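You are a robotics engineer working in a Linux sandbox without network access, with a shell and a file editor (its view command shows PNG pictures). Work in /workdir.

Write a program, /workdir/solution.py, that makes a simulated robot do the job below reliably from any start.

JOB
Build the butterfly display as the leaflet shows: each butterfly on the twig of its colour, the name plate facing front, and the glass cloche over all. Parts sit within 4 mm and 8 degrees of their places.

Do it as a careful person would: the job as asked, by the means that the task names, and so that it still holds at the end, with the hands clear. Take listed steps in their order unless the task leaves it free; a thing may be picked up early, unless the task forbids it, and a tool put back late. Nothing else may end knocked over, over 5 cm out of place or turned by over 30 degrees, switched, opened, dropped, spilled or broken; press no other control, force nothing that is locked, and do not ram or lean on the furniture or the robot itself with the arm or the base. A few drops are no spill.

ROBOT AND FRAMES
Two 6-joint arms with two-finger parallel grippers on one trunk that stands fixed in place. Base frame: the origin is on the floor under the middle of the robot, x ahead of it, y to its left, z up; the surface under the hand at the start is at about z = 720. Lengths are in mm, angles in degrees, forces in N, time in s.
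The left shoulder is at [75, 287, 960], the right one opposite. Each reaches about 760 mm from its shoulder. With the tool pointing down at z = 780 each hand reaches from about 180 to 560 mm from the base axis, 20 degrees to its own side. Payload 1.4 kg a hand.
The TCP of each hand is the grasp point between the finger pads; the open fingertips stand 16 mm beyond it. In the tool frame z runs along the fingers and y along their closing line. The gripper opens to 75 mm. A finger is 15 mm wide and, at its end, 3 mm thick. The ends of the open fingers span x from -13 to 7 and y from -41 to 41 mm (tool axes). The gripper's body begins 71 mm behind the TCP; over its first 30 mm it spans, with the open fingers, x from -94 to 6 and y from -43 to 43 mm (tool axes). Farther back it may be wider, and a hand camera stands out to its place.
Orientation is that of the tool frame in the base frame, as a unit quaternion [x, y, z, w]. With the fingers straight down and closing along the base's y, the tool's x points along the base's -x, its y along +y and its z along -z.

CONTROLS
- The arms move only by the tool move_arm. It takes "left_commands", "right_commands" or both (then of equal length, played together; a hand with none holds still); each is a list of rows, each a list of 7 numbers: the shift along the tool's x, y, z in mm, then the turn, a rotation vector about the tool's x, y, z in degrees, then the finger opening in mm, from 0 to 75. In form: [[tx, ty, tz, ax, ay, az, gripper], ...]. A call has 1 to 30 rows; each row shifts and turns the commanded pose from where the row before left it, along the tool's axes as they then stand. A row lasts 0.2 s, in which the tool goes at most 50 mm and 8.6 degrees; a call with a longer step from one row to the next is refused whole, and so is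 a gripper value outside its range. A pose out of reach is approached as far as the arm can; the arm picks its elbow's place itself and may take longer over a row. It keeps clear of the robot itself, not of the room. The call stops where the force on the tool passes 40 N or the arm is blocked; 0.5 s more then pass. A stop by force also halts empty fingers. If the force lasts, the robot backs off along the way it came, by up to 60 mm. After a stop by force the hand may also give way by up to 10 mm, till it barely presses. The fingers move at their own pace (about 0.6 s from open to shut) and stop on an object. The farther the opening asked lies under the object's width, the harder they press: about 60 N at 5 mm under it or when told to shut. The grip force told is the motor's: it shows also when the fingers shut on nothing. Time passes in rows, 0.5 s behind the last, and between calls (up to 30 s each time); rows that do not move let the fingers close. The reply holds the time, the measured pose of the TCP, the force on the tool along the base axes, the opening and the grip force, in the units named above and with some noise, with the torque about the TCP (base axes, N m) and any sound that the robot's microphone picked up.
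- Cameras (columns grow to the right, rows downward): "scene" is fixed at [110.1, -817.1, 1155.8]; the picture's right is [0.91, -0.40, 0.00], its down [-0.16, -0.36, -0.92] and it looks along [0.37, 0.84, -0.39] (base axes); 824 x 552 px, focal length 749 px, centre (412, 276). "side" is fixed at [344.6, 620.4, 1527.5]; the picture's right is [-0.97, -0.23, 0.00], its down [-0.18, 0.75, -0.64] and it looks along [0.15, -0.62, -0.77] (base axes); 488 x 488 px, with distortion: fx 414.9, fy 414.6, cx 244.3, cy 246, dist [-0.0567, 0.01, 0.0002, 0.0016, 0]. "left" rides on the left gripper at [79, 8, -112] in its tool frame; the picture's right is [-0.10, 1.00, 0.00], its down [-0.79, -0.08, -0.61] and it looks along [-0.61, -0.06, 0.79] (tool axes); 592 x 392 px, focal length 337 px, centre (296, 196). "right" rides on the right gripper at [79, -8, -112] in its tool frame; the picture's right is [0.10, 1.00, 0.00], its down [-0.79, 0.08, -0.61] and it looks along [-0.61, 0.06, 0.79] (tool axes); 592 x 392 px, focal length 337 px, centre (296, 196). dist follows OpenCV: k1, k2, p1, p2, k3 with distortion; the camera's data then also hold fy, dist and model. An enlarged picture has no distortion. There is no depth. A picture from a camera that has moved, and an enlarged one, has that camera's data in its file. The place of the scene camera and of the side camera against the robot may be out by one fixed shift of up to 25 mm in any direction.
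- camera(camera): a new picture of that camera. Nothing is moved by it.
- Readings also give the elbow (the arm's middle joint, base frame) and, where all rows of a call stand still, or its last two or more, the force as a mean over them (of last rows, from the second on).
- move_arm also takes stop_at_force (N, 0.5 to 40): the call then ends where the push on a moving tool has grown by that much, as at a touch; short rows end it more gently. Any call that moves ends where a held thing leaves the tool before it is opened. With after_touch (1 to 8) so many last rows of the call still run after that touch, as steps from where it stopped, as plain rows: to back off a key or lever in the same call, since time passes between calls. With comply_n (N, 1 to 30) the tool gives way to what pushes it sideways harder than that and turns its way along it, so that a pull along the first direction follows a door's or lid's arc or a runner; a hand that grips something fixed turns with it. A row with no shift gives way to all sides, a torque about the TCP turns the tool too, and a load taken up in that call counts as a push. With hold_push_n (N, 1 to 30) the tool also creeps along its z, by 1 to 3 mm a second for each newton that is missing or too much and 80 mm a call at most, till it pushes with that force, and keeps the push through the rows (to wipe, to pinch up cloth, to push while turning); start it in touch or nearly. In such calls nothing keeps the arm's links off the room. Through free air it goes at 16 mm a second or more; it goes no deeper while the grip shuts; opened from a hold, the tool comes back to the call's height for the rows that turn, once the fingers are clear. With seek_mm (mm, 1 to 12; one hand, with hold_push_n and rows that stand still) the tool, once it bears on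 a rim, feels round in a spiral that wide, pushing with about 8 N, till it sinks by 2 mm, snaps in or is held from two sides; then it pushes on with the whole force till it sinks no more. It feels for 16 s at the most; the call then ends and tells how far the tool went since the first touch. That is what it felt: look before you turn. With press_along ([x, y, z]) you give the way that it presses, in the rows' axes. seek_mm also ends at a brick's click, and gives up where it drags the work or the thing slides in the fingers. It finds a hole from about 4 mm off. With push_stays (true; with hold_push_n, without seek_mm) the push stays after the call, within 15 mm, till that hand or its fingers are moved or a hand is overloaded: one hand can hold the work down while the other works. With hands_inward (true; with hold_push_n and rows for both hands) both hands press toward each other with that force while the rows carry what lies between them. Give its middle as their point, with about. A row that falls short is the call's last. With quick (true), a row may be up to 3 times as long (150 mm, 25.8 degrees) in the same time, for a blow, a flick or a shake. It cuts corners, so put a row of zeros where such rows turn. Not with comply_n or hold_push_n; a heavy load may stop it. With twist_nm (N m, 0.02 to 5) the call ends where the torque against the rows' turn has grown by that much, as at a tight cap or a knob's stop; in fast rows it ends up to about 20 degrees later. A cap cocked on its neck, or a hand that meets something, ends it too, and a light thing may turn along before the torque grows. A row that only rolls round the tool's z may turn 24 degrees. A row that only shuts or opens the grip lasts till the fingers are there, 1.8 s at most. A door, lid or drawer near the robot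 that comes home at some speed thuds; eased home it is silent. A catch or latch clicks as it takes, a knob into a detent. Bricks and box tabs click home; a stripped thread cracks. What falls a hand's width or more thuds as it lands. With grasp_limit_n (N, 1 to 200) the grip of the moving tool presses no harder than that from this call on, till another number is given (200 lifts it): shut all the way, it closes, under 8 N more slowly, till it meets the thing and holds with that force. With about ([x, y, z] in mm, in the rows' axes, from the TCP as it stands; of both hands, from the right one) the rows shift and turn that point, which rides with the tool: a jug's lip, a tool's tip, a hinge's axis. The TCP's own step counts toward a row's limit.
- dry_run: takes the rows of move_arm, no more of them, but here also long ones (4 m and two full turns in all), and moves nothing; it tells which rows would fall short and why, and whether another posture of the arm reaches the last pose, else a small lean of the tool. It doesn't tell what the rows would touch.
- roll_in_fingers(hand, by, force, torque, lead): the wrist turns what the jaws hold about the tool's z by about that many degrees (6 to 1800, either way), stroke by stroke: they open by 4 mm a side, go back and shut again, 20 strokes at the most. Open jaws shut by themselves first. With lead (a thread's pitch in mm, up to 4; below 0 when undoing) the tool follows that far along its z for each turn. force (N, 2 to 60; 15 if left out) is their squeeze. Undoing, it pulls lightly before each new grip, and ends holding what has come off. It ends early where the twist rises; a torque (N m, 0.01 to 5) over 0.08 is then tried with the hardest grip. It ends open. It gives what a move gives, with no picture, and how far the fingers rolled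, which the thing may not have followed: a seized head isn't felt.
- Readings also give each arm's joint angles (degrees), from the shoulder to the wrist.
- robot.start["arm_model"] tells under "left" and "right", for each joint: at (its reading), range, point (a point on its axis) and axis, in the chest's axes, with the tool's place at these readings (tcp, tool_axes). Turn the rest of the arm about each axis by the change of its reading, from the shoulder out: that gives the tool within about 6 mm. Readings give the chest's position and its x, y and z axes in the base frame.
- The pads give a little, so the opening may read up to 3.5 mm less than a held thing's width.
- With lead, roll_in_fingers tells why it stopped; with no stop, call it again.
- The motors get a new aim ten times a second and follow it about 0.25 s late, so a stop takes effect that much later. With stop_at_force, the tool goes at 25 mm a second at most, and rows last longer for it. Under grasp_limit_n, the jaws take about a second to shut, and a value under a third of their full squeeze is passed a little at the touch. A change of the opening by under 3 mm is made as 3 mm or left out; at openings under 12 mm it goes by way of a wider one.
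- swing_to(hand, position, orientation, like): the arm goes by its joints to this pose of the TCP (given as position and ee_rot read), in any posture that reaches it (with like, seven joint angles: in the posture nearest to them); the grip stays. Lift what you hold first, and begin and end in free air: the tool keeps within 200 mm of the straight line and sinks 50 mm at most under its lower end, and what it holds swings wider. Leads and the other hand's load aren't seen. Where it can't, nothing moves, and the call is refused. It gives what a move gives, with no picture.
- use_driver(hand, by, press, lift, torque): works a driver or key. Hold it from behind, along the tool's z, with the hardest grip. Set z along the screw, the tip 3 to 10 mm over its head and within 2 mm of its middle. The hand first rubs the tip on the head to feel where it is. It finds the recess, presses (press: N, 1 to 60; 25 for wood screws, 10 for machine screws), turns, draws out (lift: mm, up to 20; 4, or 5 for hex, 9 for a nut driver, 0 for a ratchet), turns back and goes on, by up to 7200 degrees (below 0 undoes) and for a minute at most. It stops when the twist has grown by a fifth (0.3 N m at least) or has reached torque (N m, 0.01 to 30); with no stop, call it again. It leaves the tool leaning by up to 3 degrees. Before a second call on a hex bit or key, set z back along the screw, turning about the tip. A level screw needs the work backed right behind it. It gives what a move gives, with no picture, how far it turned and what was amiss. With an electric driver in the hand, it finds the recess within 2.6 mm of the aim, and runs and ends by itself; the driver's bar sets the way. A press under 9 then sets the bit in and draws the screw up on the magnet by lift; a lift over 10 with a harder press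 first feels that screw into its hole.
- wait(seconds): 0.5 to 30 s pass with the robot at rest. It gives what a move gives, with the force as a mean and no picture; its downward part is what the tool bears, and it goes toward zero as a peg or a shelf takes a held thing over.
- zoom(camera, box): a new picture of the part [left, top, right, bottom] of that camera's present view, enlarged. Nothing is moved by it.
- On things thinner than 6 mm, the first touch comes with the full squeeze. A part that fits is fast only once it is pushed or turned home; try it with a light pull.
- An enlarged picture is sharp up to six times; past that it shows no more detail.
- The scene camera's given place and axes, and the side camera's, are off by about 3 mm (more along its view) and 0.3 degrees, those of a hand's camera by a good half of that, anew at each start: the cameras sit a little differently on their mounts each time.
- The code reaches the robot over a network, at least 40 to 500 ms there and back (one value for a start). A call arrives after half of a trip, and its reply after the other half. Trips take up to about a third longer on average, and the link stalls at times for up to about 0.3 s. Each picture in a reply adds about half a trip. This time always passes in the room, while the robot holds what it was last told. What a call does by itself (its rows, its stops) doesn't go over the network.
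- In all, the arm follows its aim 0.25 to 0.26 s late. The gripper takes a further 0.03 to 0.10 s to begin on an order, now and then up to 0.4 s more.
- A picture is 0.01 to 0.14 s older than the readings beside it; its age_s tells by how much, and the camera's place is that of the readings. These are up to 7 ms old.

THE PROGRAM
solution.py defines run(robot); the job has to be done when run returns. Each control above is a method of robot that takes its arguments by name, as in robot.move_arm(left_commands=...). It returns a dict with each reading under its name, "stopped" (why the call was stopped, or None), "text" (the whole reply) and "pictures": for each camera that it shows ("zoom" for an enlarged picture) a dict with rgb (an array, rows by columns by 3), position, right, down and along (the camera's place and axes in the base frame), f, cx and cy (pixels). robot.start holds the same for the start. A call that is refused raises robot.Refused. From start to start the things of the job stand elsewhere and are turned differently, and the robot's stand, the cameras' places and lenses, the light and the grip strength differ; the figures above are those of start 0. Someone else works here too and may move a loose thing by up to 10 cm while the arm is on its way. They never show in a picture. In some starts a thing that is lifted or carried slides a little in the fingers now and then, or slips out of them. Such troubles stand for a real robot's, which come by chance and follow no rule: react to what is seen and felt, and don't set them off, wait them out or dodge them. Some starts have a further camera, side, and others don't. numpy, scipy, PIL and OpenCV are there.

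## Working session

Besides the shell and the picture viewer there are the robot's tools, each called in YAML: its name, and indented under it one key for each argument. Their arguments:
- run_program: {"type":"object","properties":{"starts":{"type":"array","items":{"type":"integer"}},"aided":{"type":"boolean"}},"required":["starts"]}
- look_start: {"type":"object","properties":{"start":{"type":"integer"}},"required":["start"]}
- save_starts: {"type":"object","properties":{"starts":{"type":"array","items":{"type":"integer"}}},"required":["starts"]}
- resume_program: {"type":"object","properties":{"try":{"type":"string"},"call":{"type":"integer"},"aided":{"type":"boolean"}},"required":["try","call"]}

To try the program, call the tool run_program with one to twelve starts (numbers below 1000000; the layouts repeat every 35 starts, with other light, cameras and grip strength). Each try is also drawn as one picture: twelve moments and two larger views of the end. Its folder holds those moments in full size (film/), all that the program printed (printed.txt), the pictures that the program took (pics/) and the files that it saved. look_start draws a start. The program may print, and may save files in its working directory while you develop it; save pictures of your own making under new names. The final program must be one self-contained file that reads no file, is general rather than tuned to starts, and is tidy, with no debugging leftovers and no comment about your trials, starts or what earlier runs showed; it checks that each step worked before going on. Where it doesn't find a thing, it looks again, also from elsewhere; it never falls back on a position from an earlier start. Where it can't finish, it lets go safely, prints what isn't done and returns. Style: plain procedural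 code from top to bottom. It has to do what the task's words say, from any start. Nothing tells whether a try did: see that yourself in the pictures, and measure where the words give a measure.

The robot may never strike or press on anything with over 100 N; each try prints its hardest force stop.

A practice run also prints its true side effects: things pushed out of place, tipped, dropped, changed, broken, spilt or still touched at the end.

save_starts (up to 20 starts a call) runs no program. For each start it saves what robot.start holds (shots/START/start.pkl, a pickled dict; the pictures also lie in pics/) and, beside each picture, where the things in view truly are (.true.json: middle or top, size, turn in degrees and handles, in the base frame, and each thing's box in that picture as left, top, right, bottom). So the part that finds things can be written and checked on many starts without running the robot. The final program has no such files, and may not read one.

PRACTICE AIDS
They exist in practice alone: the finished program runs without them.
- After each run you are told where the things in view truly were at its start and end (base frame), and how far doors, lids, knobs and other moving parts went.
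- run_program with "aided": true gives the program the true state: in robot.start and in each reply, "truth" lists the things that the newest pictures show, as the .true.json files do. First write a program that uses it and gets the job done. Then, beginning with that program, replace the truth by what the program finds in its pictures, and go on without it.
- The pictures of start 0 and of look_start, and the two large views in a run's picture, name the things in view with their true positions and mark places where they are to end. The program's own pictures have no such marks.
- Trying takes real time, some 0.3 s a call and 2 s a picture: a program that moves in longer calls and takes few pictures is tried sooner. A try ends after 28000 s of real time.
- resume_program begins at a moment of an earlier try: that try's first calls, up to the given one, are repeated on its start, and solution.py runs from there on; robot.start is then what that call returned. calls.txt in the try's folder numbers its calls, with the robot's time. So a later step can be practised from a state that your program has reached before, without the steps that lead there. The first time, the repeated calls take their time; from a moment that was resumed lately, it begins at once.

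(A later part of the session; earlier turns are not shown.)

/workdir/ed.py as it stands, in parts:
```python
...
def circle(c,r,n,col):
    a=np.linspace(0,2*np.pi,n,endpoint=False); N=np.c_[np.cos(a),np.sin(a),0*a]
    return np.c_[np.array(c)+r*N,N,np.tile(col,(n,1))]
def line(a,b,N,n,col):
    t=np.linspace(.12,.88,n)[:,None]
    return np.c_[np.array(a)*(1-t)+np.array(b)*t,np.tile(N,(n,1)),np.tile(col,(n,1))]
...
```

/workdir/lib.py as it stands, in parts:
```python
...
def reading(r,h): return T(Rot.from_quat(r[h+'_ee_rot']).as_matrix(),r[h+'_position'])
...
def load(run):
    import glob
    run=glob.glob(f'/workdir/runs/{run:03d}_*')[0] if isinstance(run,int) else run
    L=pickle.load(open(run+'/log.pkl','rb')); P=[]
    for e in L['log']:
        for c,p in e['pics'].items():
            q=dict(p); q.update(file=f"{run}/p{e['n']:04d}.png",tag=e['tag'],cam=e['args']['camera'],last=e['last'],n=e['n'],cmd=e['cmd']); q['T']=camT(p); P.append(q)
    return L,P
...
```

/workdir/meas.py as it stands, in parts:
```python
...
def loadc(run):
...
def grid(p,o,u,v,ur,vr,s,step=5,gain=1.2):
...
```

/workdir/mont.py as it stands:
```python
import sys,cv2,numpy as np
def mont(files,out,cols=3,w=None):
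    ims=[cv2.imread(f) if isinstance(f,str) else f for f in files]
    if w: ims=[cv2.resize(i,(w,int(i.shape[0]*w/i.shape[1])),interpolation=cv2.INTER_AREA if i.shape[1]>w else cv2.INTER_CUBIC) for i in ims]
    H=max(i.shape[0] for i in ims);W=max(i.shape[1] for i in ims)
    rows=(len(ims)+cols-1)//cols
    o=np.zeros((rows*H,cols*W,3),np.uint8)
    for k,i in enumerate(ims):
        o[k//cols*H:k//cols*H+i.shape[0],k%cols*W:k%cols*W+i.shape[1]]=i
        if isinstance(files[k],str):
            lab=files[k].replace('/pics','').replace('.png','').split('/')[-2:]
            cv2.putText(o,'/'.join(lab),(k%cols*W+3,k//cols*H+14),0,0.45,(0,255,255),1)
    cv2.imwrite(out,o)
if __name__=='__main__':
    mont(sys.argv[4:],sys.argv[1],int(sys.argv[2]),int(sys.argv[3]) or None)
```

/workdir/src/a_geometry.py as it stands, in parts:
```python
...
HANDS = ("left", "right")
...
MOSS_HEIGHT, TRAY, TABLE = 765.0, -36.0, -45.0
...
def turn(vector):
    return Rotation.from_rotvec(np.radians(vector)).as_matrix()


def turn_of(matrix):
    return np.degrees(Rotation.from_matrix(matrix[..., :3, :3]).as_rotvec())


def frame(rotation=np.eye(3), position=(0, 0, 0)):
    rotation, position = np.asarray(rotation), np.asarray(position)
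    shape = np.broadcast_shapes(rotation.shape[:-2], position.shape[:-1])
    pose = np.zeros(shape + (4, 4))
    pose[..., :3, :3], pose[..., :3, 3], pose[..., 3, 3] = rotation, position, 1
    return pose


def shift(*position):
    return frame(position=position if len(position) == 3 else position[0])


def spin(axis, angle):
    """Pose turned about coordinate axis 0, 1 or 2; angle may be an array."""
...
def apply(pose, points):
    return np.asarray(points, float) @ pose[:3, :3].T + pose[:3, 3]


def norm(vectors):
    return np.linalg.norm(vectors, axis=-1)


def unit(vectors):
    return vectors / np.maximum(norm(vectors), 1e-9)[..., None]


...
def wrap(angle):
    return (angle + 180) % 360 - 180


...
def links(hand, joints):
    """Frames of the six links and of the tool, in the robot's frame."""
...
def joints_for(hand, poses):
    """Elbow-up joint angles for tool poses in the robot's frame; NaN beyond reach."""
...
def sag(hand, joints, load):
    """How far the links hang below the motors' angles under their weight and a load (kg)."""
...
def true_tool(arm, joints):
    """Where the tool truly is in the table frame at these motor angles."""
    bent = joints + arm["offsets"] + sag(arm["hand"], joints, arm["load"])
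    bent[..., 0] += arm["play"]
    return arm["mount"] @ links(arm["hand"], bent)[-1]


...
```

View /workdir/v/a.png

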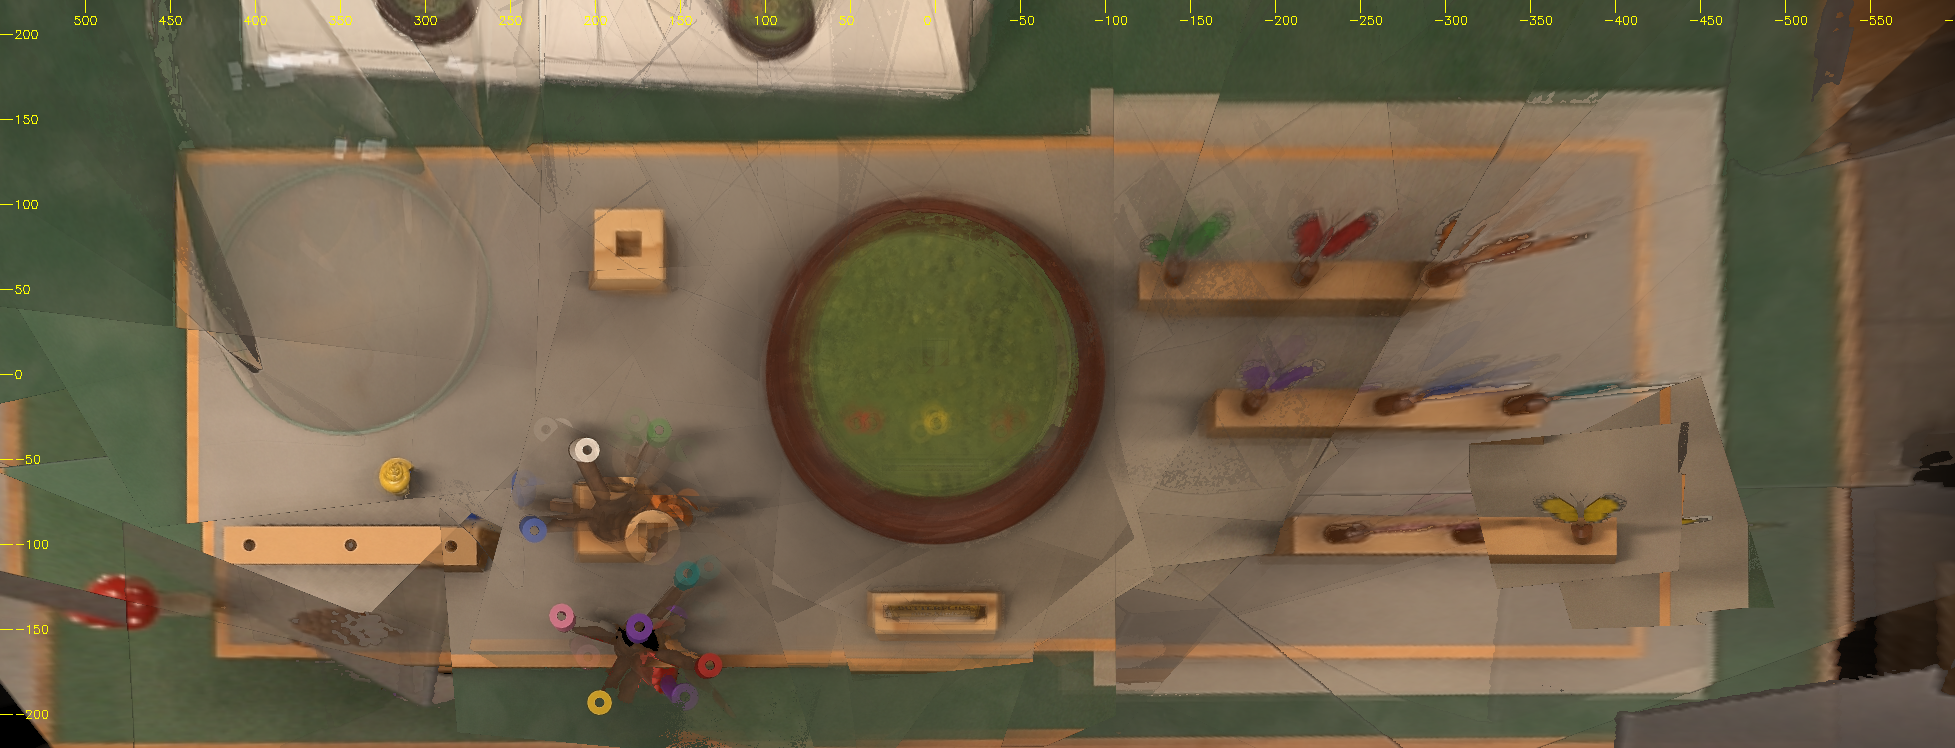

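```bash
cd /workdir && cat >> meas.py <<'E'
def scatter(series,xr,yr,w=320,h=260,title=''):
    I=np.full((h,w,3),255,'u1'); f=lambda x,y:(int((x-xr[0])/(xr[1]-xr[0])*w),int((yr[1]-y)/(yr[1]-yr[0])*h))
    for t in np.linspace(0,1,5)[1:-1]:
        x=xr[0]+t*(xr[1]-xr[0]); y=yr[0]+t*(yr[1]-yr[0]); cv2.line(I,f(x,yr[0]),f(x,yr[1]),(210,)*3); cv2.line(I,f(xr[0],y),f(xr[1],y),(210,)*3)
        cv2.putText(I,f'{x:g}',(f(x,0)[0],h-3),0,.35,(0,0,0)); cv2.putText(I,f'{y:g}',(1,f(0,y)[1]),0,.35,(0,0,0))
    for x,y,c in series:
        if np.isfinite(x+y): cv2.circle(I,f(np.clip(x,*xr),np.clip(y,*yr)),2,c,-1)
    cv2.rectangle(I,(0,0),(w-1,h-1),(0,0,0)); cv2.putText(I,title,(30,12),0,.4,(0,0,0)); return I
E
cat > t.py <<'E'
from meas import *
S=[[[] for j in range(6)] for i in range(3)]
for run in (3,4,5,6,7,8,9):
    try: L,_=load(run)
    except Exception as e: continue
    for h in HANDS:
        prev=None
        for e in L['log']:
            if e['name']!='move_arm' or h+'_commands' not in e['args']: continue
            c=joints_for(h,e['cmd'][h]); q=joints_for(h,reading(e['last'],h)); col=[(255,0,0),(0,0,255)][h=='left']
            if prev is not None and not e['stopped']:
                for j in range(6):
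                    S[0][j].append((np.arcsinh((c-prev[0])[j]*2),(c-q)[j],col))
                    if abs((c-prev[0])[j])<1.5: S[1][j].append(((c-prev[1])[j],(q-prev[1])[j],col))
                    if abs((c-prev[0])[j])>3: S[2][j].append((sag(h,q,0)[j],(c-q)[j],[(0,160,0),(200,0,200)][int((c-prev[0])[j]>0)]))
            prev=(c,q)
mont([scatter(S[i][j],[(-6,6),(-2,2),(-.8,.8)][i],(-2,2),title=['lag vs asinh move','moved vs cmd-q','lag vs sag'][i]+f' j{j+1}') for i in range(3) for j in range(6)],'v/a.png',6)
E
python3 t.py
```

```text
(no output)
```

View /workdir/v/a.png

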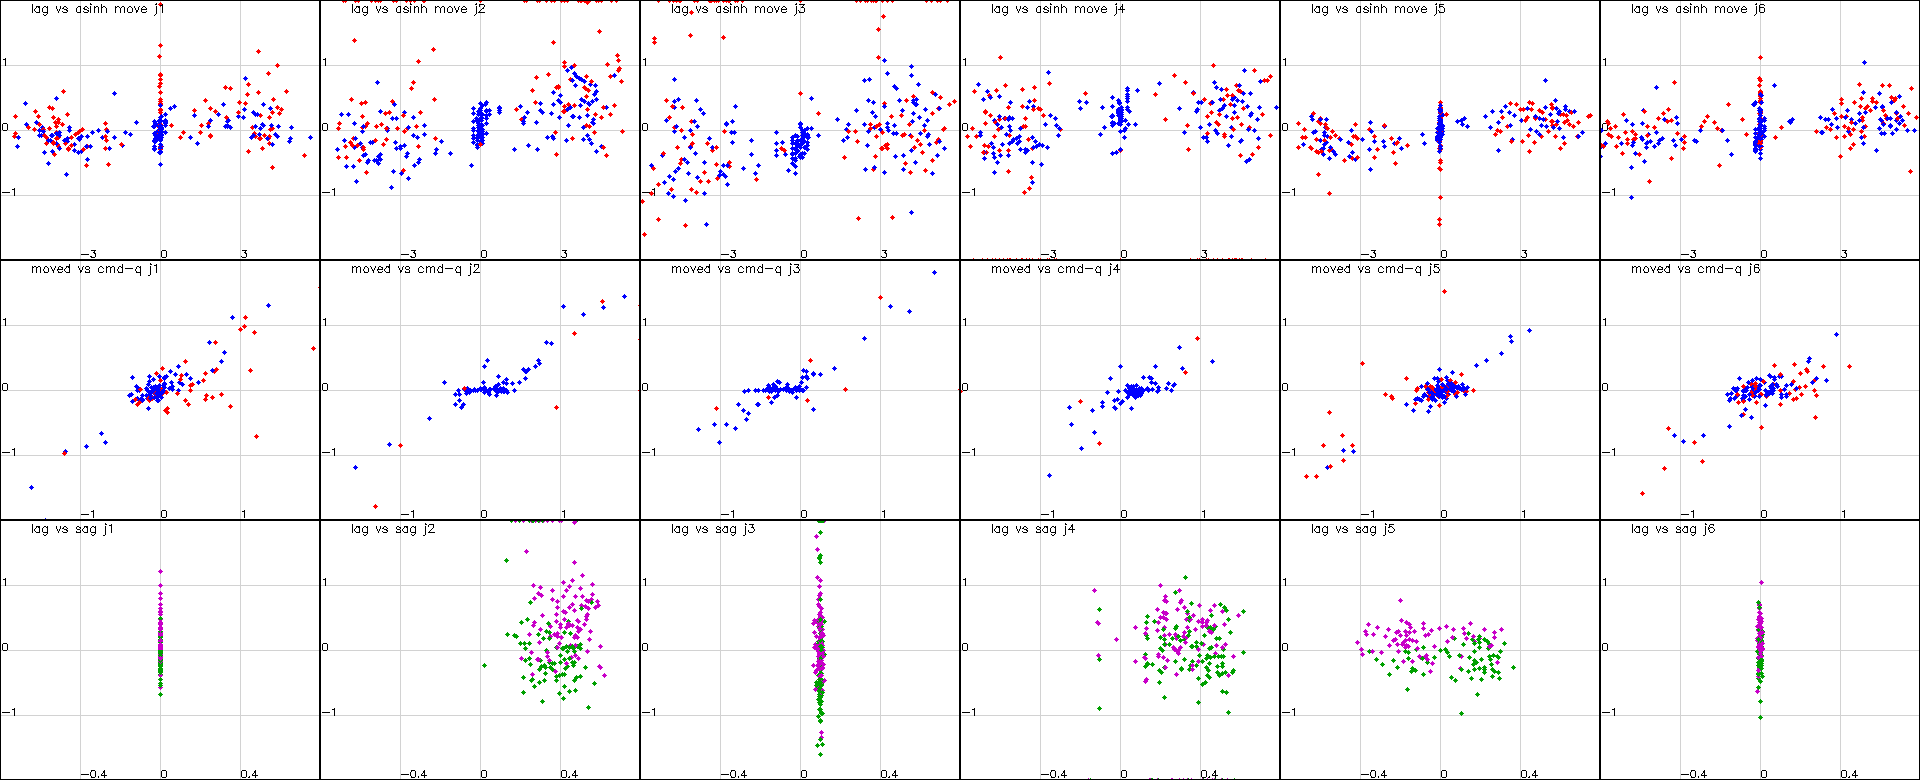

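```bash
cd /workdir && cat > src/b_shapes.py <<'E'


# ------------------------------------------------------------------ shapes

def thinned(points, spacing):
    """Indices of about one point for each cube of that size."""
    return np.unique(np.round(points[:, :3] / spacing), axis=0, return_index=True)[1]


def solid(points, colour=None, spacing=2.0):
    """A convex piece with its planes and with samples of its edges and its skin."""
    hull = ConvexHull(points)
    edges, skin = [], []
    for face, corners in enumerate(hull.simplices):
        normal, (a, b, c) = hull.equations[face, :3], hull.points[corners]
        count = int(max(norm(b - a), norm(c - a)) / spacing * 1.5) + 2
        u, v = np.array(np.triu_indices(count + 1)) / count
        spots = a + np.outer(u, b - a) + np.outer(1 - v, c - a)
        skin.append(np.c_[spots, np.tile(normal, (len(spots), 1))])
        for corner, other in enumerate(hull.neighbors[face]):
            beside = hull.equations[other, :3]
            if other > face and normal @ beside < 0.9999:
                start, end = hull.points[np.delete(corners, corner)]
                count = int(norm(end - start) / spacing) + 1
                edges += [np.r_[start + (end - start) * share, unit(end - start), normal, beside]
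                          for share in (np.arange(count) + 0.5) / count]
    skin, corners = np.concatenate(skin), hull.points[hull.vertices]
    return dict(planes=np.unique(hull.equations.round(4), axis=0), corners=corners,
                low=corners.min(axis=0), high=corners.max(axis=0), colour=colour,
                edges=np.array(edges), skin=skin[thinned(skin, spacing)])


def ring(radius, height, at=(0, 0), sides=24):
    angles = np.arange(sides) * 2 * np.pi / sides
    return np.c_[at[0] + radius * np.cos(angles), at[1] + radius * np.sin(angles),
                 np.full(sides, height)]


def lathe(profile, colour=None, at=(0, 0), sides=24, spacing=2.0):
    """A round piece from (radius, height) pairs."""
    return solid(np.concatenate([ring(*step, at, sides) for step in profile]), colour, spacing)


def disc(radius, height, colour, at=(0, 0)):
    return lathe([(radius, height - 0.02), (radius, height)], colour, at)


def box(xs, ys, zs, colour=None, spacing=2.0):
    return solid(list(itertools.product(xs, ys, zs)), colour, spacing)


def prism(outline, heights, colour):
    return solid([(*corner, height) for corner in outline for height in heights], colour)


def depth_in(piece, points):
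    """How far points lie inside a piece; below zero they lie outside."""
    return -(points @ piece["planes"][:, :3].T + piece["planes"][:, 3]).max(axis=1)


def shape(pieces):
    """Joins pieces and keeps the samples that no other piece covers."""
    joined = dict(pieces=pieces)
    for kind in ("edges", "skin"):
        samples = np.concatenate([piece[kind] for piece in pieces])
        owner = np.concatenate([np.full(len(piece[kind]), index)
                                for index, piece in enumerate(pieces)])
        bare = np.max([depth_in(piece, samples[:, :3]) for piece in pieces], axis=0) < 0.1
        joined[kind], joined[kind + "_piece"] = samples[bare], owner[bare]
        joined[kind + "_colour"] = np.array([piece["colour"] or "" for piece in pieces])[owner[bare]]
    corners = np.concatenate([piece["corners"] for piece in pieces])
    joined["middle"] = (corners.min(axis=0) + corners.max(axis=0)) / 2
    joined["radius"] = norm(corners - joined["middle"]).max()
    joined["hull"] = solid(corners[thinned(corners, 3)], spacing=50)
    joined["cloud"] = joined["skin"][thinned(joined["skin"], 3), :3]
    return joined


def key_outline(half):
    """The branches' pegs and sockets: a square with two corners cut off."""
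    return np.array([(1, 1), (1, -1), (-0.29, -1), (-1, -0.29), (-1, 0.29), (-0.29, 1)]) * half


def polar(radius, angle):
    return radius * np.array([np.cos(np.radians(angle)), np.sin(np.radians(angle))])


LOWER_SLEEVES = {"green": (48, -32, 46.8), "white": (48, 32, 46.8),
                 "orange": (52, -90, 46.8), "blue": (52, 90, 46.8)}
UPPER_SLEEVES = {"purple": (0, 0, 70), "teal": (40, -58, 50.4), "pink": (40, 58, 50.4),
                 "red": (40, -132, 50.4), "yellow": (40, 132, 50.4)}
RINGS = {"fir cone": (-34, -43), "toadstool": (-34, 43), "snail": (-34, 0)}
SLOT_X, TRUNK_X = -59.55, 4.0


def branch_shape(trunk, sleeves):
    pieces = trunk + [prism(key_outline(6.5), (0, 12.5), "wood")]
    for colour, (radius, angle, top) in sleeves.items():
        at = polar(radius, angle)
        pieces += [lathe([(6.1, top - 12), (6.1, top)], colour, at),
                   disc(2.4, top + 0.02, "hole", at),
                   lathe([(5.9, top - 15.5), (5.9, top - 12)], None, at, 12)]
        if radius:
            joints = [apply(spin(2, angle) @ shift(out, 0, height) @ spin(1, 70), ring(size, 0, sides=10))
                      for out, height, size in ((8, top - 26, 5.3), (radius / 2 + 3, top - 21.5, 4.5),
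                                                (radius, top - 13, 3.4))]
            pieces += [solid(np.r_[joints[0], joints[1]], "twig"),
                       solid(np.r_[joints[1], joints[2]], "twig")]
    return shape(pieces)


def butterfly_shape(colour):
    pieces = [lathe([(6, 12), (6, 21.5), (2.7, 25.5)], "brown"),
              lathe([(1.3, 0), (2, 3), (2, 12.5)], "pin", sides=12, spacing=1),
              lathe([(1.6, 25), (1.6, 48)], None, sides=8)]
    rim = np.array([(1, 36), (4, 28.5), (9, 27.5), (15, 32), (20, 44), (21.5, 53), (18, 57),
                    (11, 55), (1, 45)])
    for side in (-1, 1):
        for outline, half, shade in ((rim, 0.4, None), (rim * 0.62 + (3.4, 16.5), 0.45, colour)):
            pieces.append(solid([(x, side * y, z) for y, z in outline for x in (-half, half)], shade))
    return shape(pieces)


def ornament_shape(*pieces):
    return shape([*pieces, lathe([(1.6, 0), (3, 3.5), (3, 8.5)], "wood", sides=16, spacing=1)])


def base_shape():
    pieces = [lathe([(73.1, 0), (76, -12)], "moss", sides=90, spacing=6),
              lathe([(100, TRAY), (100, -20), (93, -4)], None, sides=36, spacing=4),
              box((SLOT_X - 3, SLOT_X + 3), (-28.5, 28.5), (0, 0.02), "hole"),
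              box((TRUNK_X - 6.9, TRUNK_X + 6.9), (-6.9, 6.9), (0, 0.02), "hole")]
    for at, colour in zip(RINGS.values(), ("brown", "red", "yellow")):
        pieces += [disc(6.16, 0.15, colour, at), disc(3.27, 0.17, "hole", at)]
    return shape(pieces)


def tray_shape():
    """The tray's rim, with the racks and stands that are fixed on it."""
    racks = [((x - 11, x + 11), (y - 95, y + 95), -20) for x, y in RACKS]
    stands = [((x - 20, x + 20), (y - 20, y + 20), -20) for x, y in STANDS.values()]
    rest = [((-152, -128), (-37, 37), -23), ((-111, -89), (265, 415), -22)]
    rims = [((x, x + 6), (-436, 442), -30) for x in (-168, 130)]
    rims += [((-168, 136), (y, y + 6), -30) for y in (-436, 436)]
    return shape([box(xs, ys, (TRAY - 1, top), "wood", 3) for xs, ys, top in racks + stands + rest + rims])


RACKS = ((55, -215), (-20, -260), (-95, -305))
STANDS = {"lower branch": (-85, 190), "upper branch": (75, 180)}
SHAPES = {
    "base": base_shape(),
    "tray": tray_shape(),
    "fir cone": ornament_shape(lathe([(5, 8), (9.3, 14), (10.3, 21), (9.5, 28), (6.3, 37), (1.5, 44)],
                                     "brown")),
    "toadstool": ornament_shape(lathe([(12.5, 30), (12.3, 33), (9.8, 37), (5, 40), (1, 41)], "red"),
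                                lathe([(6.8, 8), (5.4, 30.5)], "stem")),
    "snail": ornament_shape(lathe([(5.5, 12.5), (8.6, 15), (9.4, 18), (8.3, 21.5), (1.2, 31)], "yellow"),
                            lathe([(6, 8), (6, 12.5)], "olive")),
    "name plate": shape([box((-2.5, 2.5), (-28, 28), (0, 29), "black"),
                         box((-2.55, -2.5), (-25, 25), (10, 27), "gold")]),
    "lower branch": branch_shape([lathe([(14.3, 12), (13.8, 38), (12.8, 64)], "bark", spacing=3),
                                  disc(12.7, 64.02, "wood"),
                                  prism(key_outline(6.9), (64.02, 64.04), "hole")], LOWER_SLEEVES),
    "upper branch": branch_shape([lathe([(12.8, 12), (10.8, 33), (8.3, 54.5)], "bark", spacing=3)],
                                 UPPER_SLEEVES),
    "cloche": shape([lathe([(7, 190), (13, 195), (13, 207), (6, 212.5)], "glass"),
                     lathe([(83, 0), (83, 128), (77, 149), (59, 167), (32, 179), (5, 183)], None,
                           sides=36, spacing=5)]),
    **{colour + " butterfly": butterfly_shape(colour) for colour in (*LOWER_SLEEVES, *UPPER_SLEEVES)},
}


def finger_pieces(side):
    """One finger with its slide, shut, in the tool's frame."""
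    cuts = [(16, -6, 3), (0, -22, 8), (-30, -50, 21), (-57, -96, 28), (-85, -96, 28)]
    return [solid([(x, side * y, z) for z, back, thick in cuts[first:last]
                   for x in (back, 6.5) for y in (0, thick)], spacing=8)
            for first, last in ((0, 2), (1, 3), (2, 4), (3, 5))]


FINGERS = {side: finger_pieces(side) for side in (-1, 1)}
PALM = [box((-96, 7), (-45, 45), (-100, -68), spacing=12),
        lathe([(30, -85), (30, -195)], at=(-43, 0), sides=10, spacing=12),
        box((62, 104), (-28, 28), (-143, -96), spacing=12),
        box((-20, 70), (-14, 14), (-133, -107), spacing=12)]
ARM_PIECES = {1: box((-40, 40), (-40, 40), (-30, 295), spacing=16),
              2: box((-35, 280), (-38, 38), (-20, 95), spacing=16),
              3: box((-35, 110), (-38, 38), (-35, 75), spacing=16)}


def hand_pieces(opening):
    """The gripper's pieces, each with its place in the tool's frame."""
    fingers = [(piece, shift(0, side * opening / 2, 0)) for side in FINGERS for piece in FINGERS[side]]
    return fingers + [(piece, np.eye(4)) for piece in PALM]


def arm_pieces(arm, joints, opening):
    """The pieces of a whole arm, each with its place in the table frame."""
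    frames = links(arm["hand"], joints + arm["offsets"])
    tool = true_tool(arm, joints)
    return ([(piece, tool @ place) for piece, place in hand_pieces(opening)]
            + [(piece, arm["mount"] @ frames[link]) for link, piece in ARM_PIECES.items()])


def placed_pieces(name, pose):
    return [(piece, pose) for piece in SHAPES[name]["pieces"]]
E
cat > t.py <<'E'
import time; t=time.time()
exec(open('src/a_geometry.py').read()+open('src/b_shapes.py').read())
print(time.time()-t)
for k,s in SHAPES.items(): print(k,len(s['pieces']),len(s['edges']),len(s['skin']),len(s['cloud']),len(s['hull']['planes']))
E
python3 t.py
```

```text
4.581926107406616
base 10 1708 5050 4075 308
tray 11 4880 14254 14164 20
fir cone 2 952 794 263 126
toadstool 3 976 816 275 136
snail 3 808 588 169 126
name plate 2 332 1218 433 10
lower branch 24 3105 3484 1532 146
upper branch 25 3055 3245 1282 100
cloche 2 2832 6733 5548 202
green butterfly 7 842 827 219 61
white butterfly 7 842 827 219 61
orange butterfly 7 842 827 219 61
blue butterfly 7 842 827 219 61
purple butterfly 7 842 827 219 61
teal butterfly 7 842 827 219 61
pink butterfly 7 842 827 219 61
red butterfly 7 842 827 219 61
yellow butterfly 7 842 827 219 61
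```

```bash
cd /workdir && cat > src/c_vision.py <<'E'


# ------------------------------------------------------------------ vision

# hue, half width of hue, least and most saturation, least and most brightness
COLOURS = {
    "moss": (76, 18, 0.40, 0.85, 0.15, 0.9), "green": (115, 22, 0.45, 1, 0.15, 1),
    "teal": (175, 20, 0.40, 1, 0.12, 1), "blue": (227, 16, 0.50, 1, 0.15, 1),
    "purple": (273, 18, 0.38, 1, 0.12, 1), "pink": (340, 14, 0.25, 0.62, 0.3, 1),
    "red": (0, 8, 0.64, 1, 0.15, 1), "orange": (24, 7, 0.78, 1, 0.33, 1),
    "yellow": (46, 8, 0.68, 1, 0.25, 1), "gold": (38, 7, 0.65, 1, 0.2, 0.85),
    "olive": (42, 10, 0.45, 0.8, 0.12, 0.6), "brown": (20, 8, 0.55, 0.92, 0.08, 0.62),
    "bark": (24, 8, 0.33, 0.62, 0.1, 0.55), "twig": (24, 8, 0.33, 0.62, 0.1, 0.55),
    "wood": (29, 7, 0.38, 0.75, 0.25, 1), "white": (30, 180, 0, 0.24, 0.5, 1),
    "stem": (35, 25, 0.08, 0.42, 0.2, 1), "pin": (30, 180, 0, 0.4, 0.1, 1),
    "black": (30, 180, 0, 1, 0, 0.2), "glass": (110, 60, 0.04, 0.35, 0.25, 0.95),
}


def picture_from(shot, pose, balance, blockers):
    rgb = cv2.GaussianBlur(shot["rgb"].astype(np.float32), (0, 0), 0.8) * np.float32(balance / 255)
    return dict(rgb=rgb, log=np.log(rgb + 0.04), pose=pose, f=shot["f"], blockers=blockers,
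                centre=np.array([shot["cx"], shot["cy"]]) - 0.5, maps={})


def project(picture, points):
    local = (points - picture["pose"][:3, 3]) @ picture["pose"][:3, :3]
    return local[..., :2] / np.maximum(local[..., 2:], 1) * picture["f"] + picture["centre"]


def rays(picture, pixels):
    flat = (np.asarray(pixels) - picture["centre"]) / picture["f"]
    return unit(np.c_[flat, np.ones(len(flat))] @ picture["pose"][:3, :3].T)


def inside(picture, pixels, border=2):
    size = np.array(picture["rgb"].shape[1::-1])
    return ((pixels > border) & (pixels < size - 1 - border)).all(axis=-1)


def sample(image, pixels):
    """The image's values at an array of rows by columns of pixel positions."""
    return cv2.remap(image, pixels.astype(np.float32), None, cv2.INTER_LINEAR,
                     borderMode=cv2.BORDER_REPLICATE)


def likeness(picture, colour, blur=0):
    """For each pixel, from 0 to 1, how well it matches a colour."""
    maps = picture["maps"]
    if (colour, blur) not in maps:
        if blur:
            maps[colour, blur] = cv2.blur(likeness(picture, colour), (2 * blur + 1, 2 * blur + 1))
        else:
            hue, saturation, value = cv2.split(cv2.cvtColor(picture["rgb"], cv2.COLOR_RGB2HSV))
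            middle, width, pale, deep, dark, bright = COLOURS[colour]
            misses = [(np.abs(wrap(hue - middle)) - width) / (0.5 * width), (pale - saturation) / 0.08,
                      (saturation - deep) / 0.08, (dark - value) / 0.07, (np.minimum(value, 1) - bright) / 0.12]
            maps[colour, blur] = np.clip(1 - np.max(misses, axis=0), 0, 1)
    return maps[colour, blur]


def hidden(eye, points, blockers):
    """Which points cannot be seen from the eye because of (piece, pose) blockers."""
    blocked = np.zeros(len(points), bool)
    for piece, pose in blockers:
        local, origin = (points - pose[:3, 3]) @ pose[:3, :3], (eye - pose[:3, 3]) @ pose[:3, :3]
        middle = (piece["low"] + piece["high"]) / 2
        near = norm(np.cross(unit(local - origin), middle - origin)) < norm(piece["high"] - middle)
        near = np.flatnonzero(near & ~blocked)
        if len(near):
            normals, offsets = piece["planes"][:, :3], piece["planes"][:, 3] + 0.25
            start, end = local[near] @ normals.T + offsets, normals @ origin + offsets
            share = start / (start - end + 1e-9)
            enters = np.where(start > 0, np.where(end > 0, 2, share), 0).max(axis=1)
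            leaves = np.where((start <= 0) & (end > 0), share, 1).min(axis=1)
            blocked[near] = enters < leaves
    return blocked


def outline(picture, name, pose, blockers):
    """The visible silhouette samples of a shape's pieces: place, tangent, outward, colour."""
    model, eye = SHAPES[name], picture["pose"][:3, 3]
    edges, colours = model["edges"], model["edges_colour"]
    view = apply(inv(pose), eye) - edges[:, :3]
    first, second = np.sum(edges[:, 6:9] * view, axis=1), np.sum(edges[:, 9:] * view, axis=1)
    keep = np.flatnonzero((first * second < 0) & (colours != ""))
    keep = keep[inside(picture, project(picture, apply(pose, edges[keep, :3])))]
    keep = keep[~hidden(eye, apply(pose, edges[keep, :3]),
                        placed_pieces(name, pose) + blockers + picture["blockers"])]
    outward = edges[keep, 6:9] * np.abs(second[keep, None]) + edges[keep, 9:] * np.abs(first[keep, None])
    return edges[keep, :3], edges[keep, 3:6], unit(outward), colours[keep]


def find_edges(picture, points, tangents, outward, colours, reach):
    """Searches across each silhouette sample, reach mm each way, for the edge in the picture.

    Gives the normals of the planes through the eye and those edges, and their strengths.
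    """
    eye, pixels = picture["pose"][:3, 3], project(picture, points)
    across = np.cross(tangents, points - eye)
    across = unit(across * np.sign(np.sum(across * outward, axis=1))[:, None])
    normals = unit(project(picture, points + 0.05 * across) - pixels)
    span = int(np.clip(reach * picture["f"] / norm(points - eye).mean(), 2, 30))
    steps = np.arange(-span - 3, span + 4)
    line = pixels[:, None] + steps[:, None] * normals[:, None]
    profile = sample(picture["log"], line)
    change = profile[:, 4:-2] - profile[:, 2:-4]
    grey = change.mean(axis=2)
    contrast = np.hypot(grey, 1.5 * norm(change - grey[..., None]))
    strength = np.zeros_like(contrast)
    for colour in set(colours):
        rows = colours == colour
        if colour == "hole":
            contrast[rows] = np.maximum(grey[rows], 0)
            match = 1.0
        else:
            like = sample(likeness(picture, colour), line[rows])
            match = (0.2 + 0.8 * np.maximum(like[:, :-6], like[:, 1:-5])) * (1 - 0.6 * like[:, 6:])
        strength[rows] = match * contrast[rows] / (contrast[rows] + 0.15)
    before, at, after = contrast[:, :-2], contrast[:, 1:-1], contrast[:, 2:]
    strength = strength[:, 1:-1] * ((at >= before) & (at > after))
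    best = np.arange(len(points)), (strength * (1 - 0.4 * (steps[4:-4] / span) ** 2)).argmax(axis=1)
    fine = (before - after)[best] / np.minimum(2 * (before - 2 * at + after)[best], -1e-6)
    found = pixels + (steps[4:-4][best[1]] + np.clip(fine, -0.5, 0.5))[:, None] * normals
    planes = unit(np.cross(rays(picture, found), tangents))
    return planes, strength[best] * inside(picture, found)


def moved(pose, step, centre):
    """The pose shifted and turned about a centre; step holds mm and degrees, table axes."""
    rotation = turn(step[..., 3:])
    return frame(rotation, centre - rotation @ centre + step[..., :3]) @ pose


def fit_edges(pictures, bodies, blockers=(), reaches=(2.5, 1.5, 0.8, 0.6), slack=(0.7, 0.12)):
    """Fits the bodies' poses, and the cameras' within their slack, to the edges seen.

    A body holds name, pose and doubt (mm, degrees). It gets the new pose, and as
    support the share of its outline that was found. Gives the cameras' poses and
    the information matrix.
    """
    pictures = [dict(picture) for picture in pictures]
    movers = bodies + pictures
    doubts = [body["doubt"] for body in bodies] + [slack] * len(pictures)
    prior = np.concatenate([np.repeat(doubt, 3) for doubt in doubts]) ** -2.0
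    total, outlines = np.zeros(len(prior)), {}
    for index, reach in enumerate(reaches):
        found = {}
        for (i, body), (k, picture) in itertools.product(enumerate(bodies), enumerate(pictures)):
            if index % 2 == 0:
                others = [piece for other in bodies if other is not body
                          for piece in placed_pieces(other["name"], other["pose"])]
                outlines[i, k] = outline(picture, body["name"], body["pose"], others + list(blockers))
            points, tangents, outward, colours = outlines[i, k]
            if len(points) > 3:
                axes = body["pose"][:3, :3].T
                planes, strength = find_edges(picture, apply(body["pose"], points), tangents @ axes,
                                              outward @ axes, colours, reach)
                found[i, len(bodies) + k] = points, planes @ picture["pose"][:3, :3], strength
        for _ in range(3):
            centres = [apply(body["pose"], SHAPES[body["name"]]["middle"]) for body in bodies]
            centres += [picture["pose"][:3, 3] for picture in pictures]
            matrix, vector, counts = np.diag(prior), prior * total, np.zeros((len(bodies), 2))
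            for (i, k), (points, planes, strength) in found.items():
                points, planes = apply(movers[i]["pose"], points), planes @ movers[k]["pose"][:3, :3].T
                misses = np.sum(planes * (points - centres[k]), axis=1)
                grain = 0.2 + 0.5 * norm(centres[i] - centres[k]) / movers[k]["f"]
                weights = strength / (1 + (misses / max(0.3 * reach, 0.6 * grain)) ** 2) / grain ** 2
                slopes = np.zeros((len(points), len(prior)))
                for mover, sign in ((i, 1), (k, -1)):
                    slopes[:, 6 * mover:6 * mover + 6] = sign * np.c_[
                        planes, np.radians(np.cross(points - centres[mover], planes))]
                matrix, vector = matrix + slopes.T * weights @ slopes, vector + slopes.T @ (weights * misses)
                counts[i] += np.sum((strength > 0.15) & (np.abs(misses) < 1.5 * grain)), len(points)
            step = -np.linalg.solve(matrix, vector)
            total += step
            for mover, part, centre in zip(movers, step.reshape(-1, 6), centres):
                mover["pose"] = moved(mover["pose"], part, centre)
    for body, (good, count) in zip(bodies, counts):
        body["support"] = good / (count + 10)
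    return [picture["pose"] for picture in pictures], matrix


def colour_scores(pictures, name, poses, blur, masks=None):
    """For each pose, from 0 to 1, how well the colours seen agree with the shape's skin."""
    samples, colours = SPOTS[name]
    points = samples[:, :3] @ np.swapaxes(poses[:, :3, :3], 1, 2) + poses[:, None, :3, 3]
    normals = samples[:, 3:] @ np.swapaxes(poses[:, :3, :3], 1, 2)
    agreed, count = 0, 0
    for index, picture in enumerate(pictures):
        view, pixels = picture["pose"][:3, 3] - points, project(picture, points)
        counted = (np.sum(view * normals, axis=2) > 0) & inside(picture, pixels)
        if masks is not None:
            counted &= masks[index]
        size = int(blur * picture["f"] / norm(view[0, 0]))
        for colour in set(colours):
            rows = colours == colour
            like = sample(likeness(picture, colour, size), pixels[:, rows])
            agreed = agreed + np.sum(like * counted[:, rows], axis=1)
        count = count + counted.sum(axis=1)
    return agreed / (count + 0.05 * len(samples))


def telling_spots(model):
    """Skin samples with about as many for each piece that has a telling colour."""
    chosen = []
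    for index, piece in enumerate(model["pieces"]):
        if piece["colour"] not in (None, "hole", "pin", "twig"):
            own = np.flatnonzero(model["skin_piece"] == index)
            chosen += list(RANDOM.permutation(own)[:60 if index == 0 else 24])
    return model["skin"][chosen], model["skin_colour"][chosen]


RANDOM = np.random.default_rng(0)
SPOTS = {name: telling_spots(model) for name, model in SHAPES.items()}
E
cat > devlib.py <<'E'
# development helpers on top of the production modules
import glob,pickle,time,sys,os
sys.path.insert(0,'/workdir')
for f in sorted(glob.glob('/workdir/src/*.py')): exec(compile(open(f).read(),f,'exec'))
from mont import mont
np.set_printoptions(precision=2,suppress=True,linewidth=170)
def draw(picture,bodies,blockers=(),scale=1,cam=None,crop=None):
    p=dict(picture); p['pose']=picture['pose'] if cam is None else cam
    I=np.clip(p['rgb'][:,:,::-1]**.75*255,0,255).astype('u1'); I=cv2.resize(I,None,fx=scale,fy=scale,interpolation=cv2.INTER_CUBIC)
    for b in bodies:
        oth=[x for o in bodies if o is not b for x in placed_pieces(o['name'],o['pose'])]
        X=outline(p,b['name'],b['pose'],oth+list(blockers))[0]
        for u in (project(p,apply(b['pose'],X))+.5)*scale-.5: cv2.circle(I,tuple((u*4).astype(int)),4,(255,255,0),-1,cv2.LINE_AA,2)
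    return I
def old(run):
    import meas
    out={}
    for n,p in meas.loadc(run).items():
        if p['cam'] not in HANDS: continue
        w=p['last'][p['cam']+'_width']
        out[n]=lambda p=p,w=w:picture_from(dict(p,rgb=meas.img(p)),p['T'],np.ones(3),[(a,p['tool'][p['cam']]@b) for a,b in hand_pieces(w)[:8]])
    return out
def show(pose): return np.r_[pose[:3,3],turn_of(pose)]
E
cat > t.py <<'E'
from devlib import *
P=old(7); ims=[]
cases=[('upper branch',shift(-158,176,-37)@spin(2,18.7),(91,95,99,103,107)),('lower branch',shift(-85.2,190.4,-33),(112,116,120,124)),('snail',shift(-63.4,317.5,-37),(79,83,87)),
('toadstool',shift(-133,444,-35),(55,59,63)),('fir cone',shift(-148,335,-37),(67,71,75)),('name plate',shift(-140,0,-31),(30,34,38,42,46)),('yellow butterfly',shift(-96,-380,-31),(5,9,13,17,21,25))]
for name,pose,ns in cases:
    pics=[P[n]() for n in ns]; b=dict(name=name,pose=pose,doubt=(3,5)); t=time.time()
    cams,_=fit_edges(pics,[b]); print(name,show(b['pose']),b['support'],time.time()-t,colour_scores(pics,name,b['pose'][None],0))
    for k in (1,2): ims.append(draw(pics[k],[b],cam=cams[k]))
    # colour stats
    S=SHAPES[name]; st={}
    for p,c in zip(pics,cams):
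        p['pose']=c; X=apply(b['pose'],S['skin'][:,:3]); N=S['skin'][:,3:]@b['pose'][:3,:3].T; u=project(p,X)
        ok=(np.sum(unit(c[:3,3]-X)*N,1)>.4)&inside(p,u)&~hidden(c[:3,3],X,placed_pieces(name,b['pose'])+p['blockers'])
        hsv=sample(cv2.cvtColor(p['rgb'],cv2.COLOR_RGB2HSV),u[None])[0]
        for col in set(S['skin_colour'])-{''}: st.setdefault(col,[]).append(hsv[ok&(S['skin_colour']==col)])
    for col,v in st.items():
        v=np.concatenate(v); h0=COLOURS.get(col,[30])[0]; v[:,0]=wrap(v[:,0]-h0)+h0
        if len(v): print('   ',col,len(v),*np.percentile(v,[15,50,85],axis=0).T)
mont(ims,'v/a.png',4,500)
E
python3 t.py
```

```text
upper branch [-158.29  176.37  -36.68    0.25    0.07   18.72] 0.7978766843609637 0.2519955635070801 [0.73]
    wood 49 [26.66 28.76 29.81] [0.61 0.67 0.8 ] [0.18 0.25 0.34]
    yellow 255 [39.59 42.95 44.05] [0.79 0.92 0.94] [0.26 0.5  0.79]
    purple 271 [273.46 280.52 288.49] [0.55 0.62 0.66] [0.22 0.33 0.41]
    twig 1198 [24.26 25.23 26.51] [0.49 0.53 0.59] [0.14 0.22 0.29]
    bark 365 [24.33 25.61 27.31] [0.52 0.56 0.63] [0.13 0.2  0.24]
    hole 44 [-78.35   2.97  41.21] [0.6  0.74 0.82] [0.25 0.31 0.51]
    red 237 [3.9  4.5  6.11] [0.74 0.83 0.88] [0.19 0.28 0.43]
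    pink 244 [342.74 345.12 349.88] [0.49 0.52 0.56] [0.37 0.61 0.86]
    teal 187 [166.11 173.49 177.63] [0.6  0.71 0.78] [0.17 0.26 0.4 ]
lower branch [-85.68 190.6  -32.64   0.21   0.36   0.04] 0.7983576642335767 0.1757042407989502 [0.77]
    wood 50 [26.96 27.95 29.19] [0.53 0.6  0.65] [0.36 0.44 0.56]
    orange 241 [21.3  22.88 24.33] [0.79 0.87 0.92] [0.32 0.49 0.63]
    twig 1074 [24.38 25.18 26.05] [0.46 0.5  0.54] [0.19 0.27 0.36]
    bark 656 [25.07 26.05 27.99] [0.48 0.53 0.61] [0.18 0.25 0.49]
    blue 195 [224.49 225.65 227.36] [0.62 0.73 0.77] [0.32 0.47 0.68]
    hole 31 [-131.09   28.34  111.31] [0.22 0.65 0.85] [0.27 0.34 0.53]
    white 235 [27.56 29.55 31.12] [0.13 0.19 0.29] [0.41 0.55 0.75]
    green 208 [ 93.55 108.63 113.51] [0.56 0.62 0.68] [0.18 0.27 0.39]
snail [-62.35 317.07 -37.23  -0.62  -0.86   0.75] 0.5450980392156862 0.05696845054626465 [0.62]
    wood 55 [29.54 30.11 30.95] [0.53 0.56 0.62] [0.24 0.3  0.35]
    yellow 266 [36.96 39.34 40.58] [0.61 0.77 0.79] [0.28 0.5  0.73]
    olive 43 [29.88 37.13 38.64] [0.52 0.58 0.61] [0.2  0.27 0.34]
toadstool [-134.14  443.29  -36.72    0.15   -1.22   -1.09] 0.8357142857142857 0.07372069358825684 [0.71]
    red 393 [5.09 5.77 7.03] [0.67 0.84 0.89] [0.43 0.65 0.8 ]
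    stem 161 [29.49 31.7  34.99] [0.3  0.32 0.37] [0.28 0.34 0.42]
    wood 73 [26.1  27.41 29.45] [0.6  0.7  0.73] [0.32 0.34 0.37]
fir cone [-150.54  334.47  -36.12   -0.88    0.03    1.66] 0.623574144486692 0.050420284271240234 [0.9]
    wood 58 [27.59 28.36 28.86] [0.63 0.67 0.7 ] [0.22 0.25 0.31]
    brown 487 [21.1  23.41 24.42] [0.66 0.71 0.79] [0.11 0.21 0.45]
name plate [-138.81    0.18  -31.29   -0.03   -3.09   -0.06] 0.6679245283018868 0.07697343826293945 [0.47]
    gold 30 [30.87 34.89 36.18] [0.68 0.72 0.78] [0.2  0.27 0.38]
    black 1018 [26.96 31.89 36.05] [0.48 0.76 0.84] [0.1  0.23 0.38]
yellow butterfly [ -94.37 -379.92  -31.39    1.01   -2.13    2.19] 0.6127167630057804 0.10221409797668457 [0.92]
    yellow 413 [42.99 43.71 44.24] [0.86 0.89 0.91] [0.43 0.51 0.56]
    pin 188 [27.05 27.89 28.89] [0.58 0.59 0.62] [0.25 0.49 0.59]
    brown 342 [22.14 23.36 24.72] [0.61 0.73 0.78] [0.2  0.25 0.35]
```

View /workdir/v/a.png

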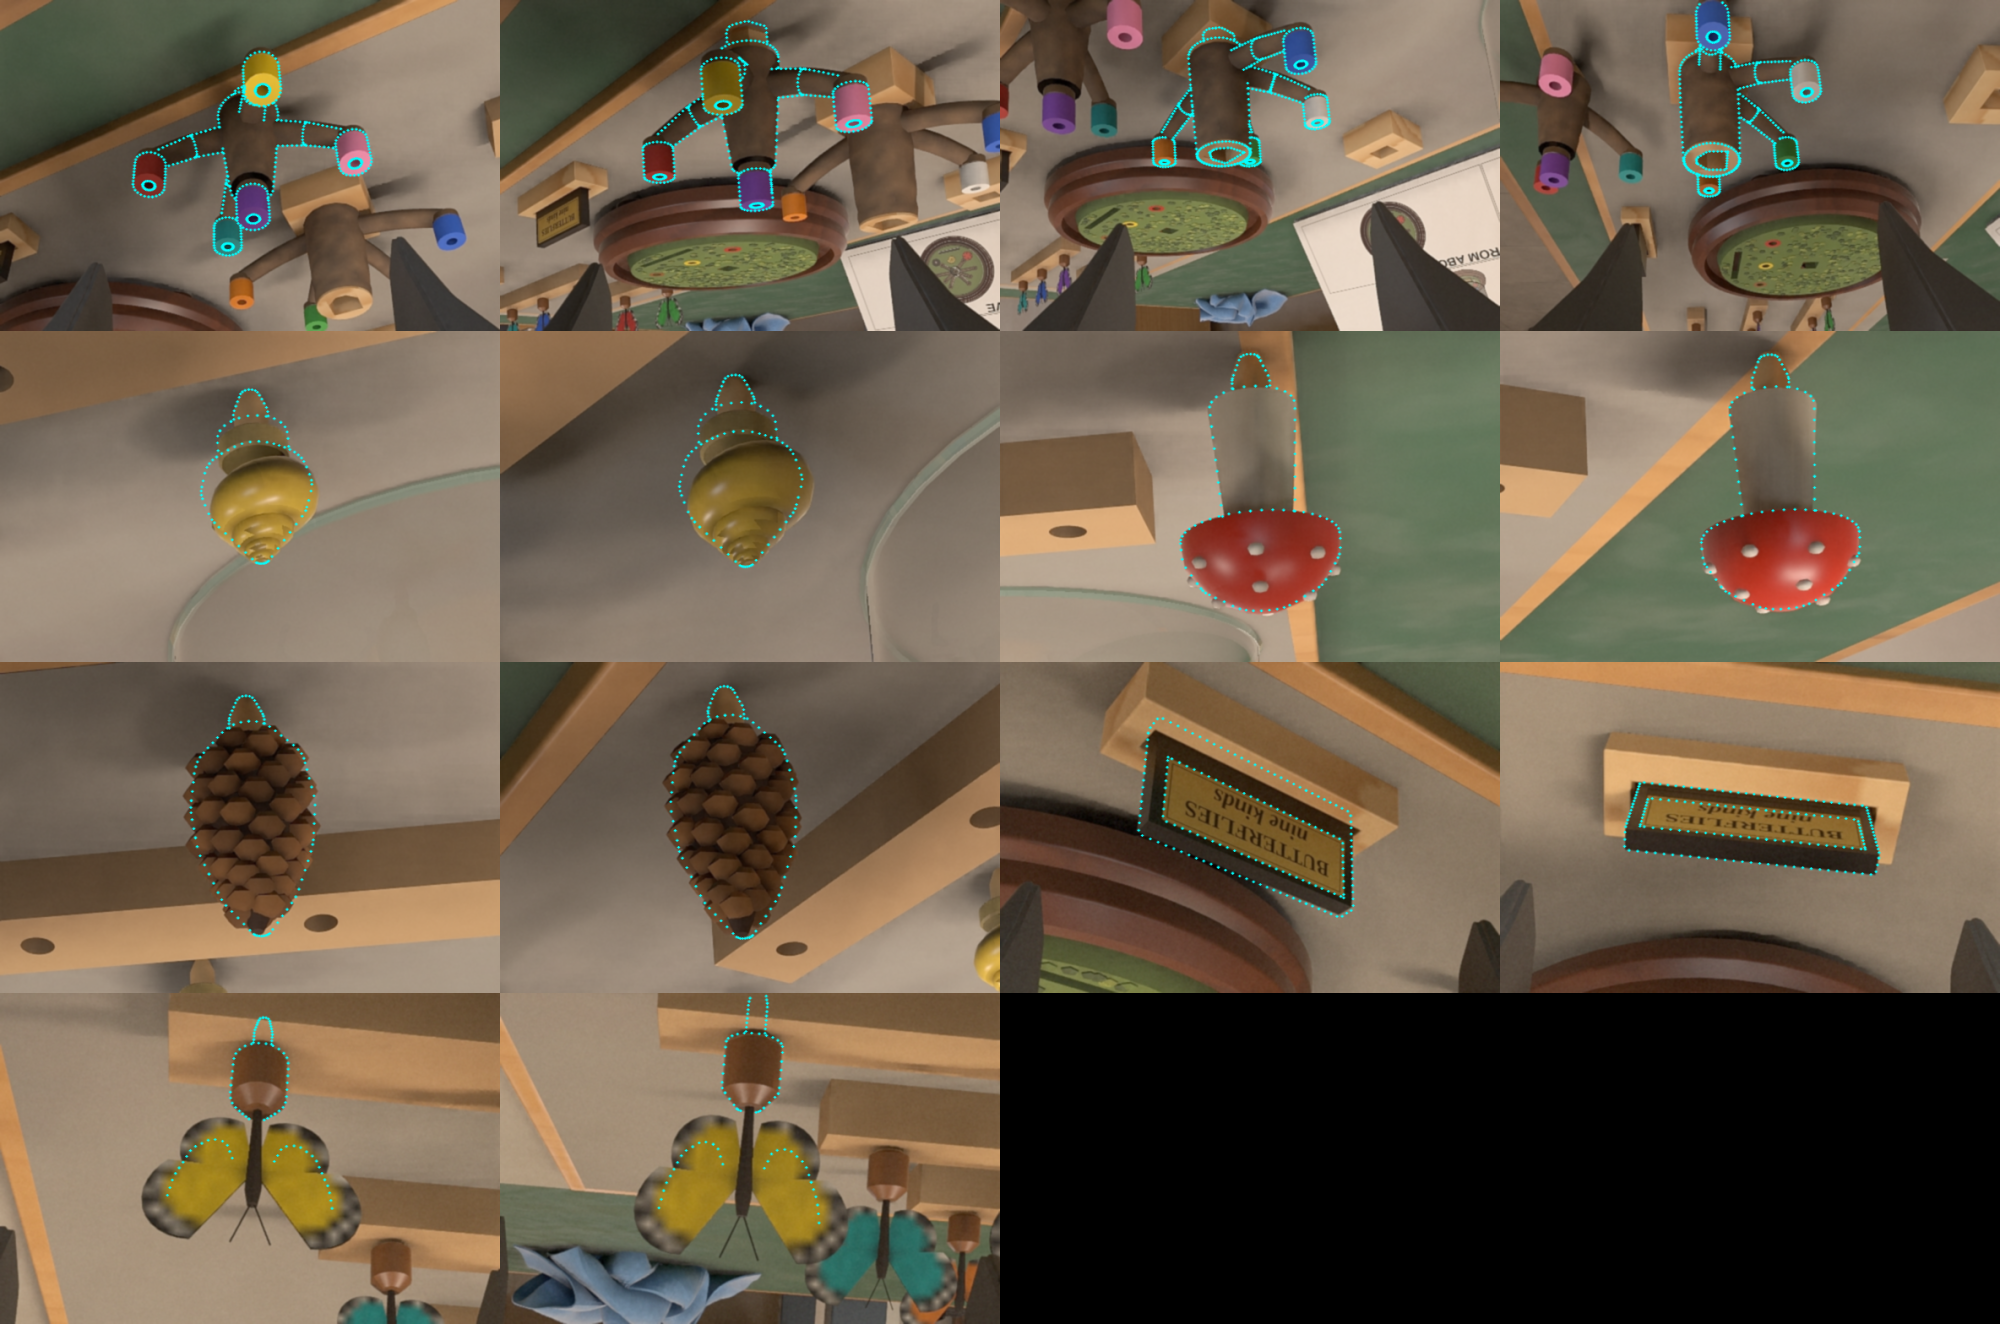

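```bash
cd /workdir && cat > t.py <<'E'
from meas import *
P=loadc(7); Q=loadc(8)
ims=[grid(P[13],[-95,-380,-31.4],[0,-1,0],[0,0,1],(-24,24),(8,62),14,step=2),grid(P[9],[-95,-380,-31.4],[0,-1,0],[0,0,1],(-24,24),(8,62),14,step=2),grid(P[79],[-62.6,317.2,-37+19],[0,-1,0],[1,0,0],(-14,14),(-14,14),20,step=2)]
mont(ims,'v/a.png',3)
E
python3 t.py
```

```text
(no output)
```

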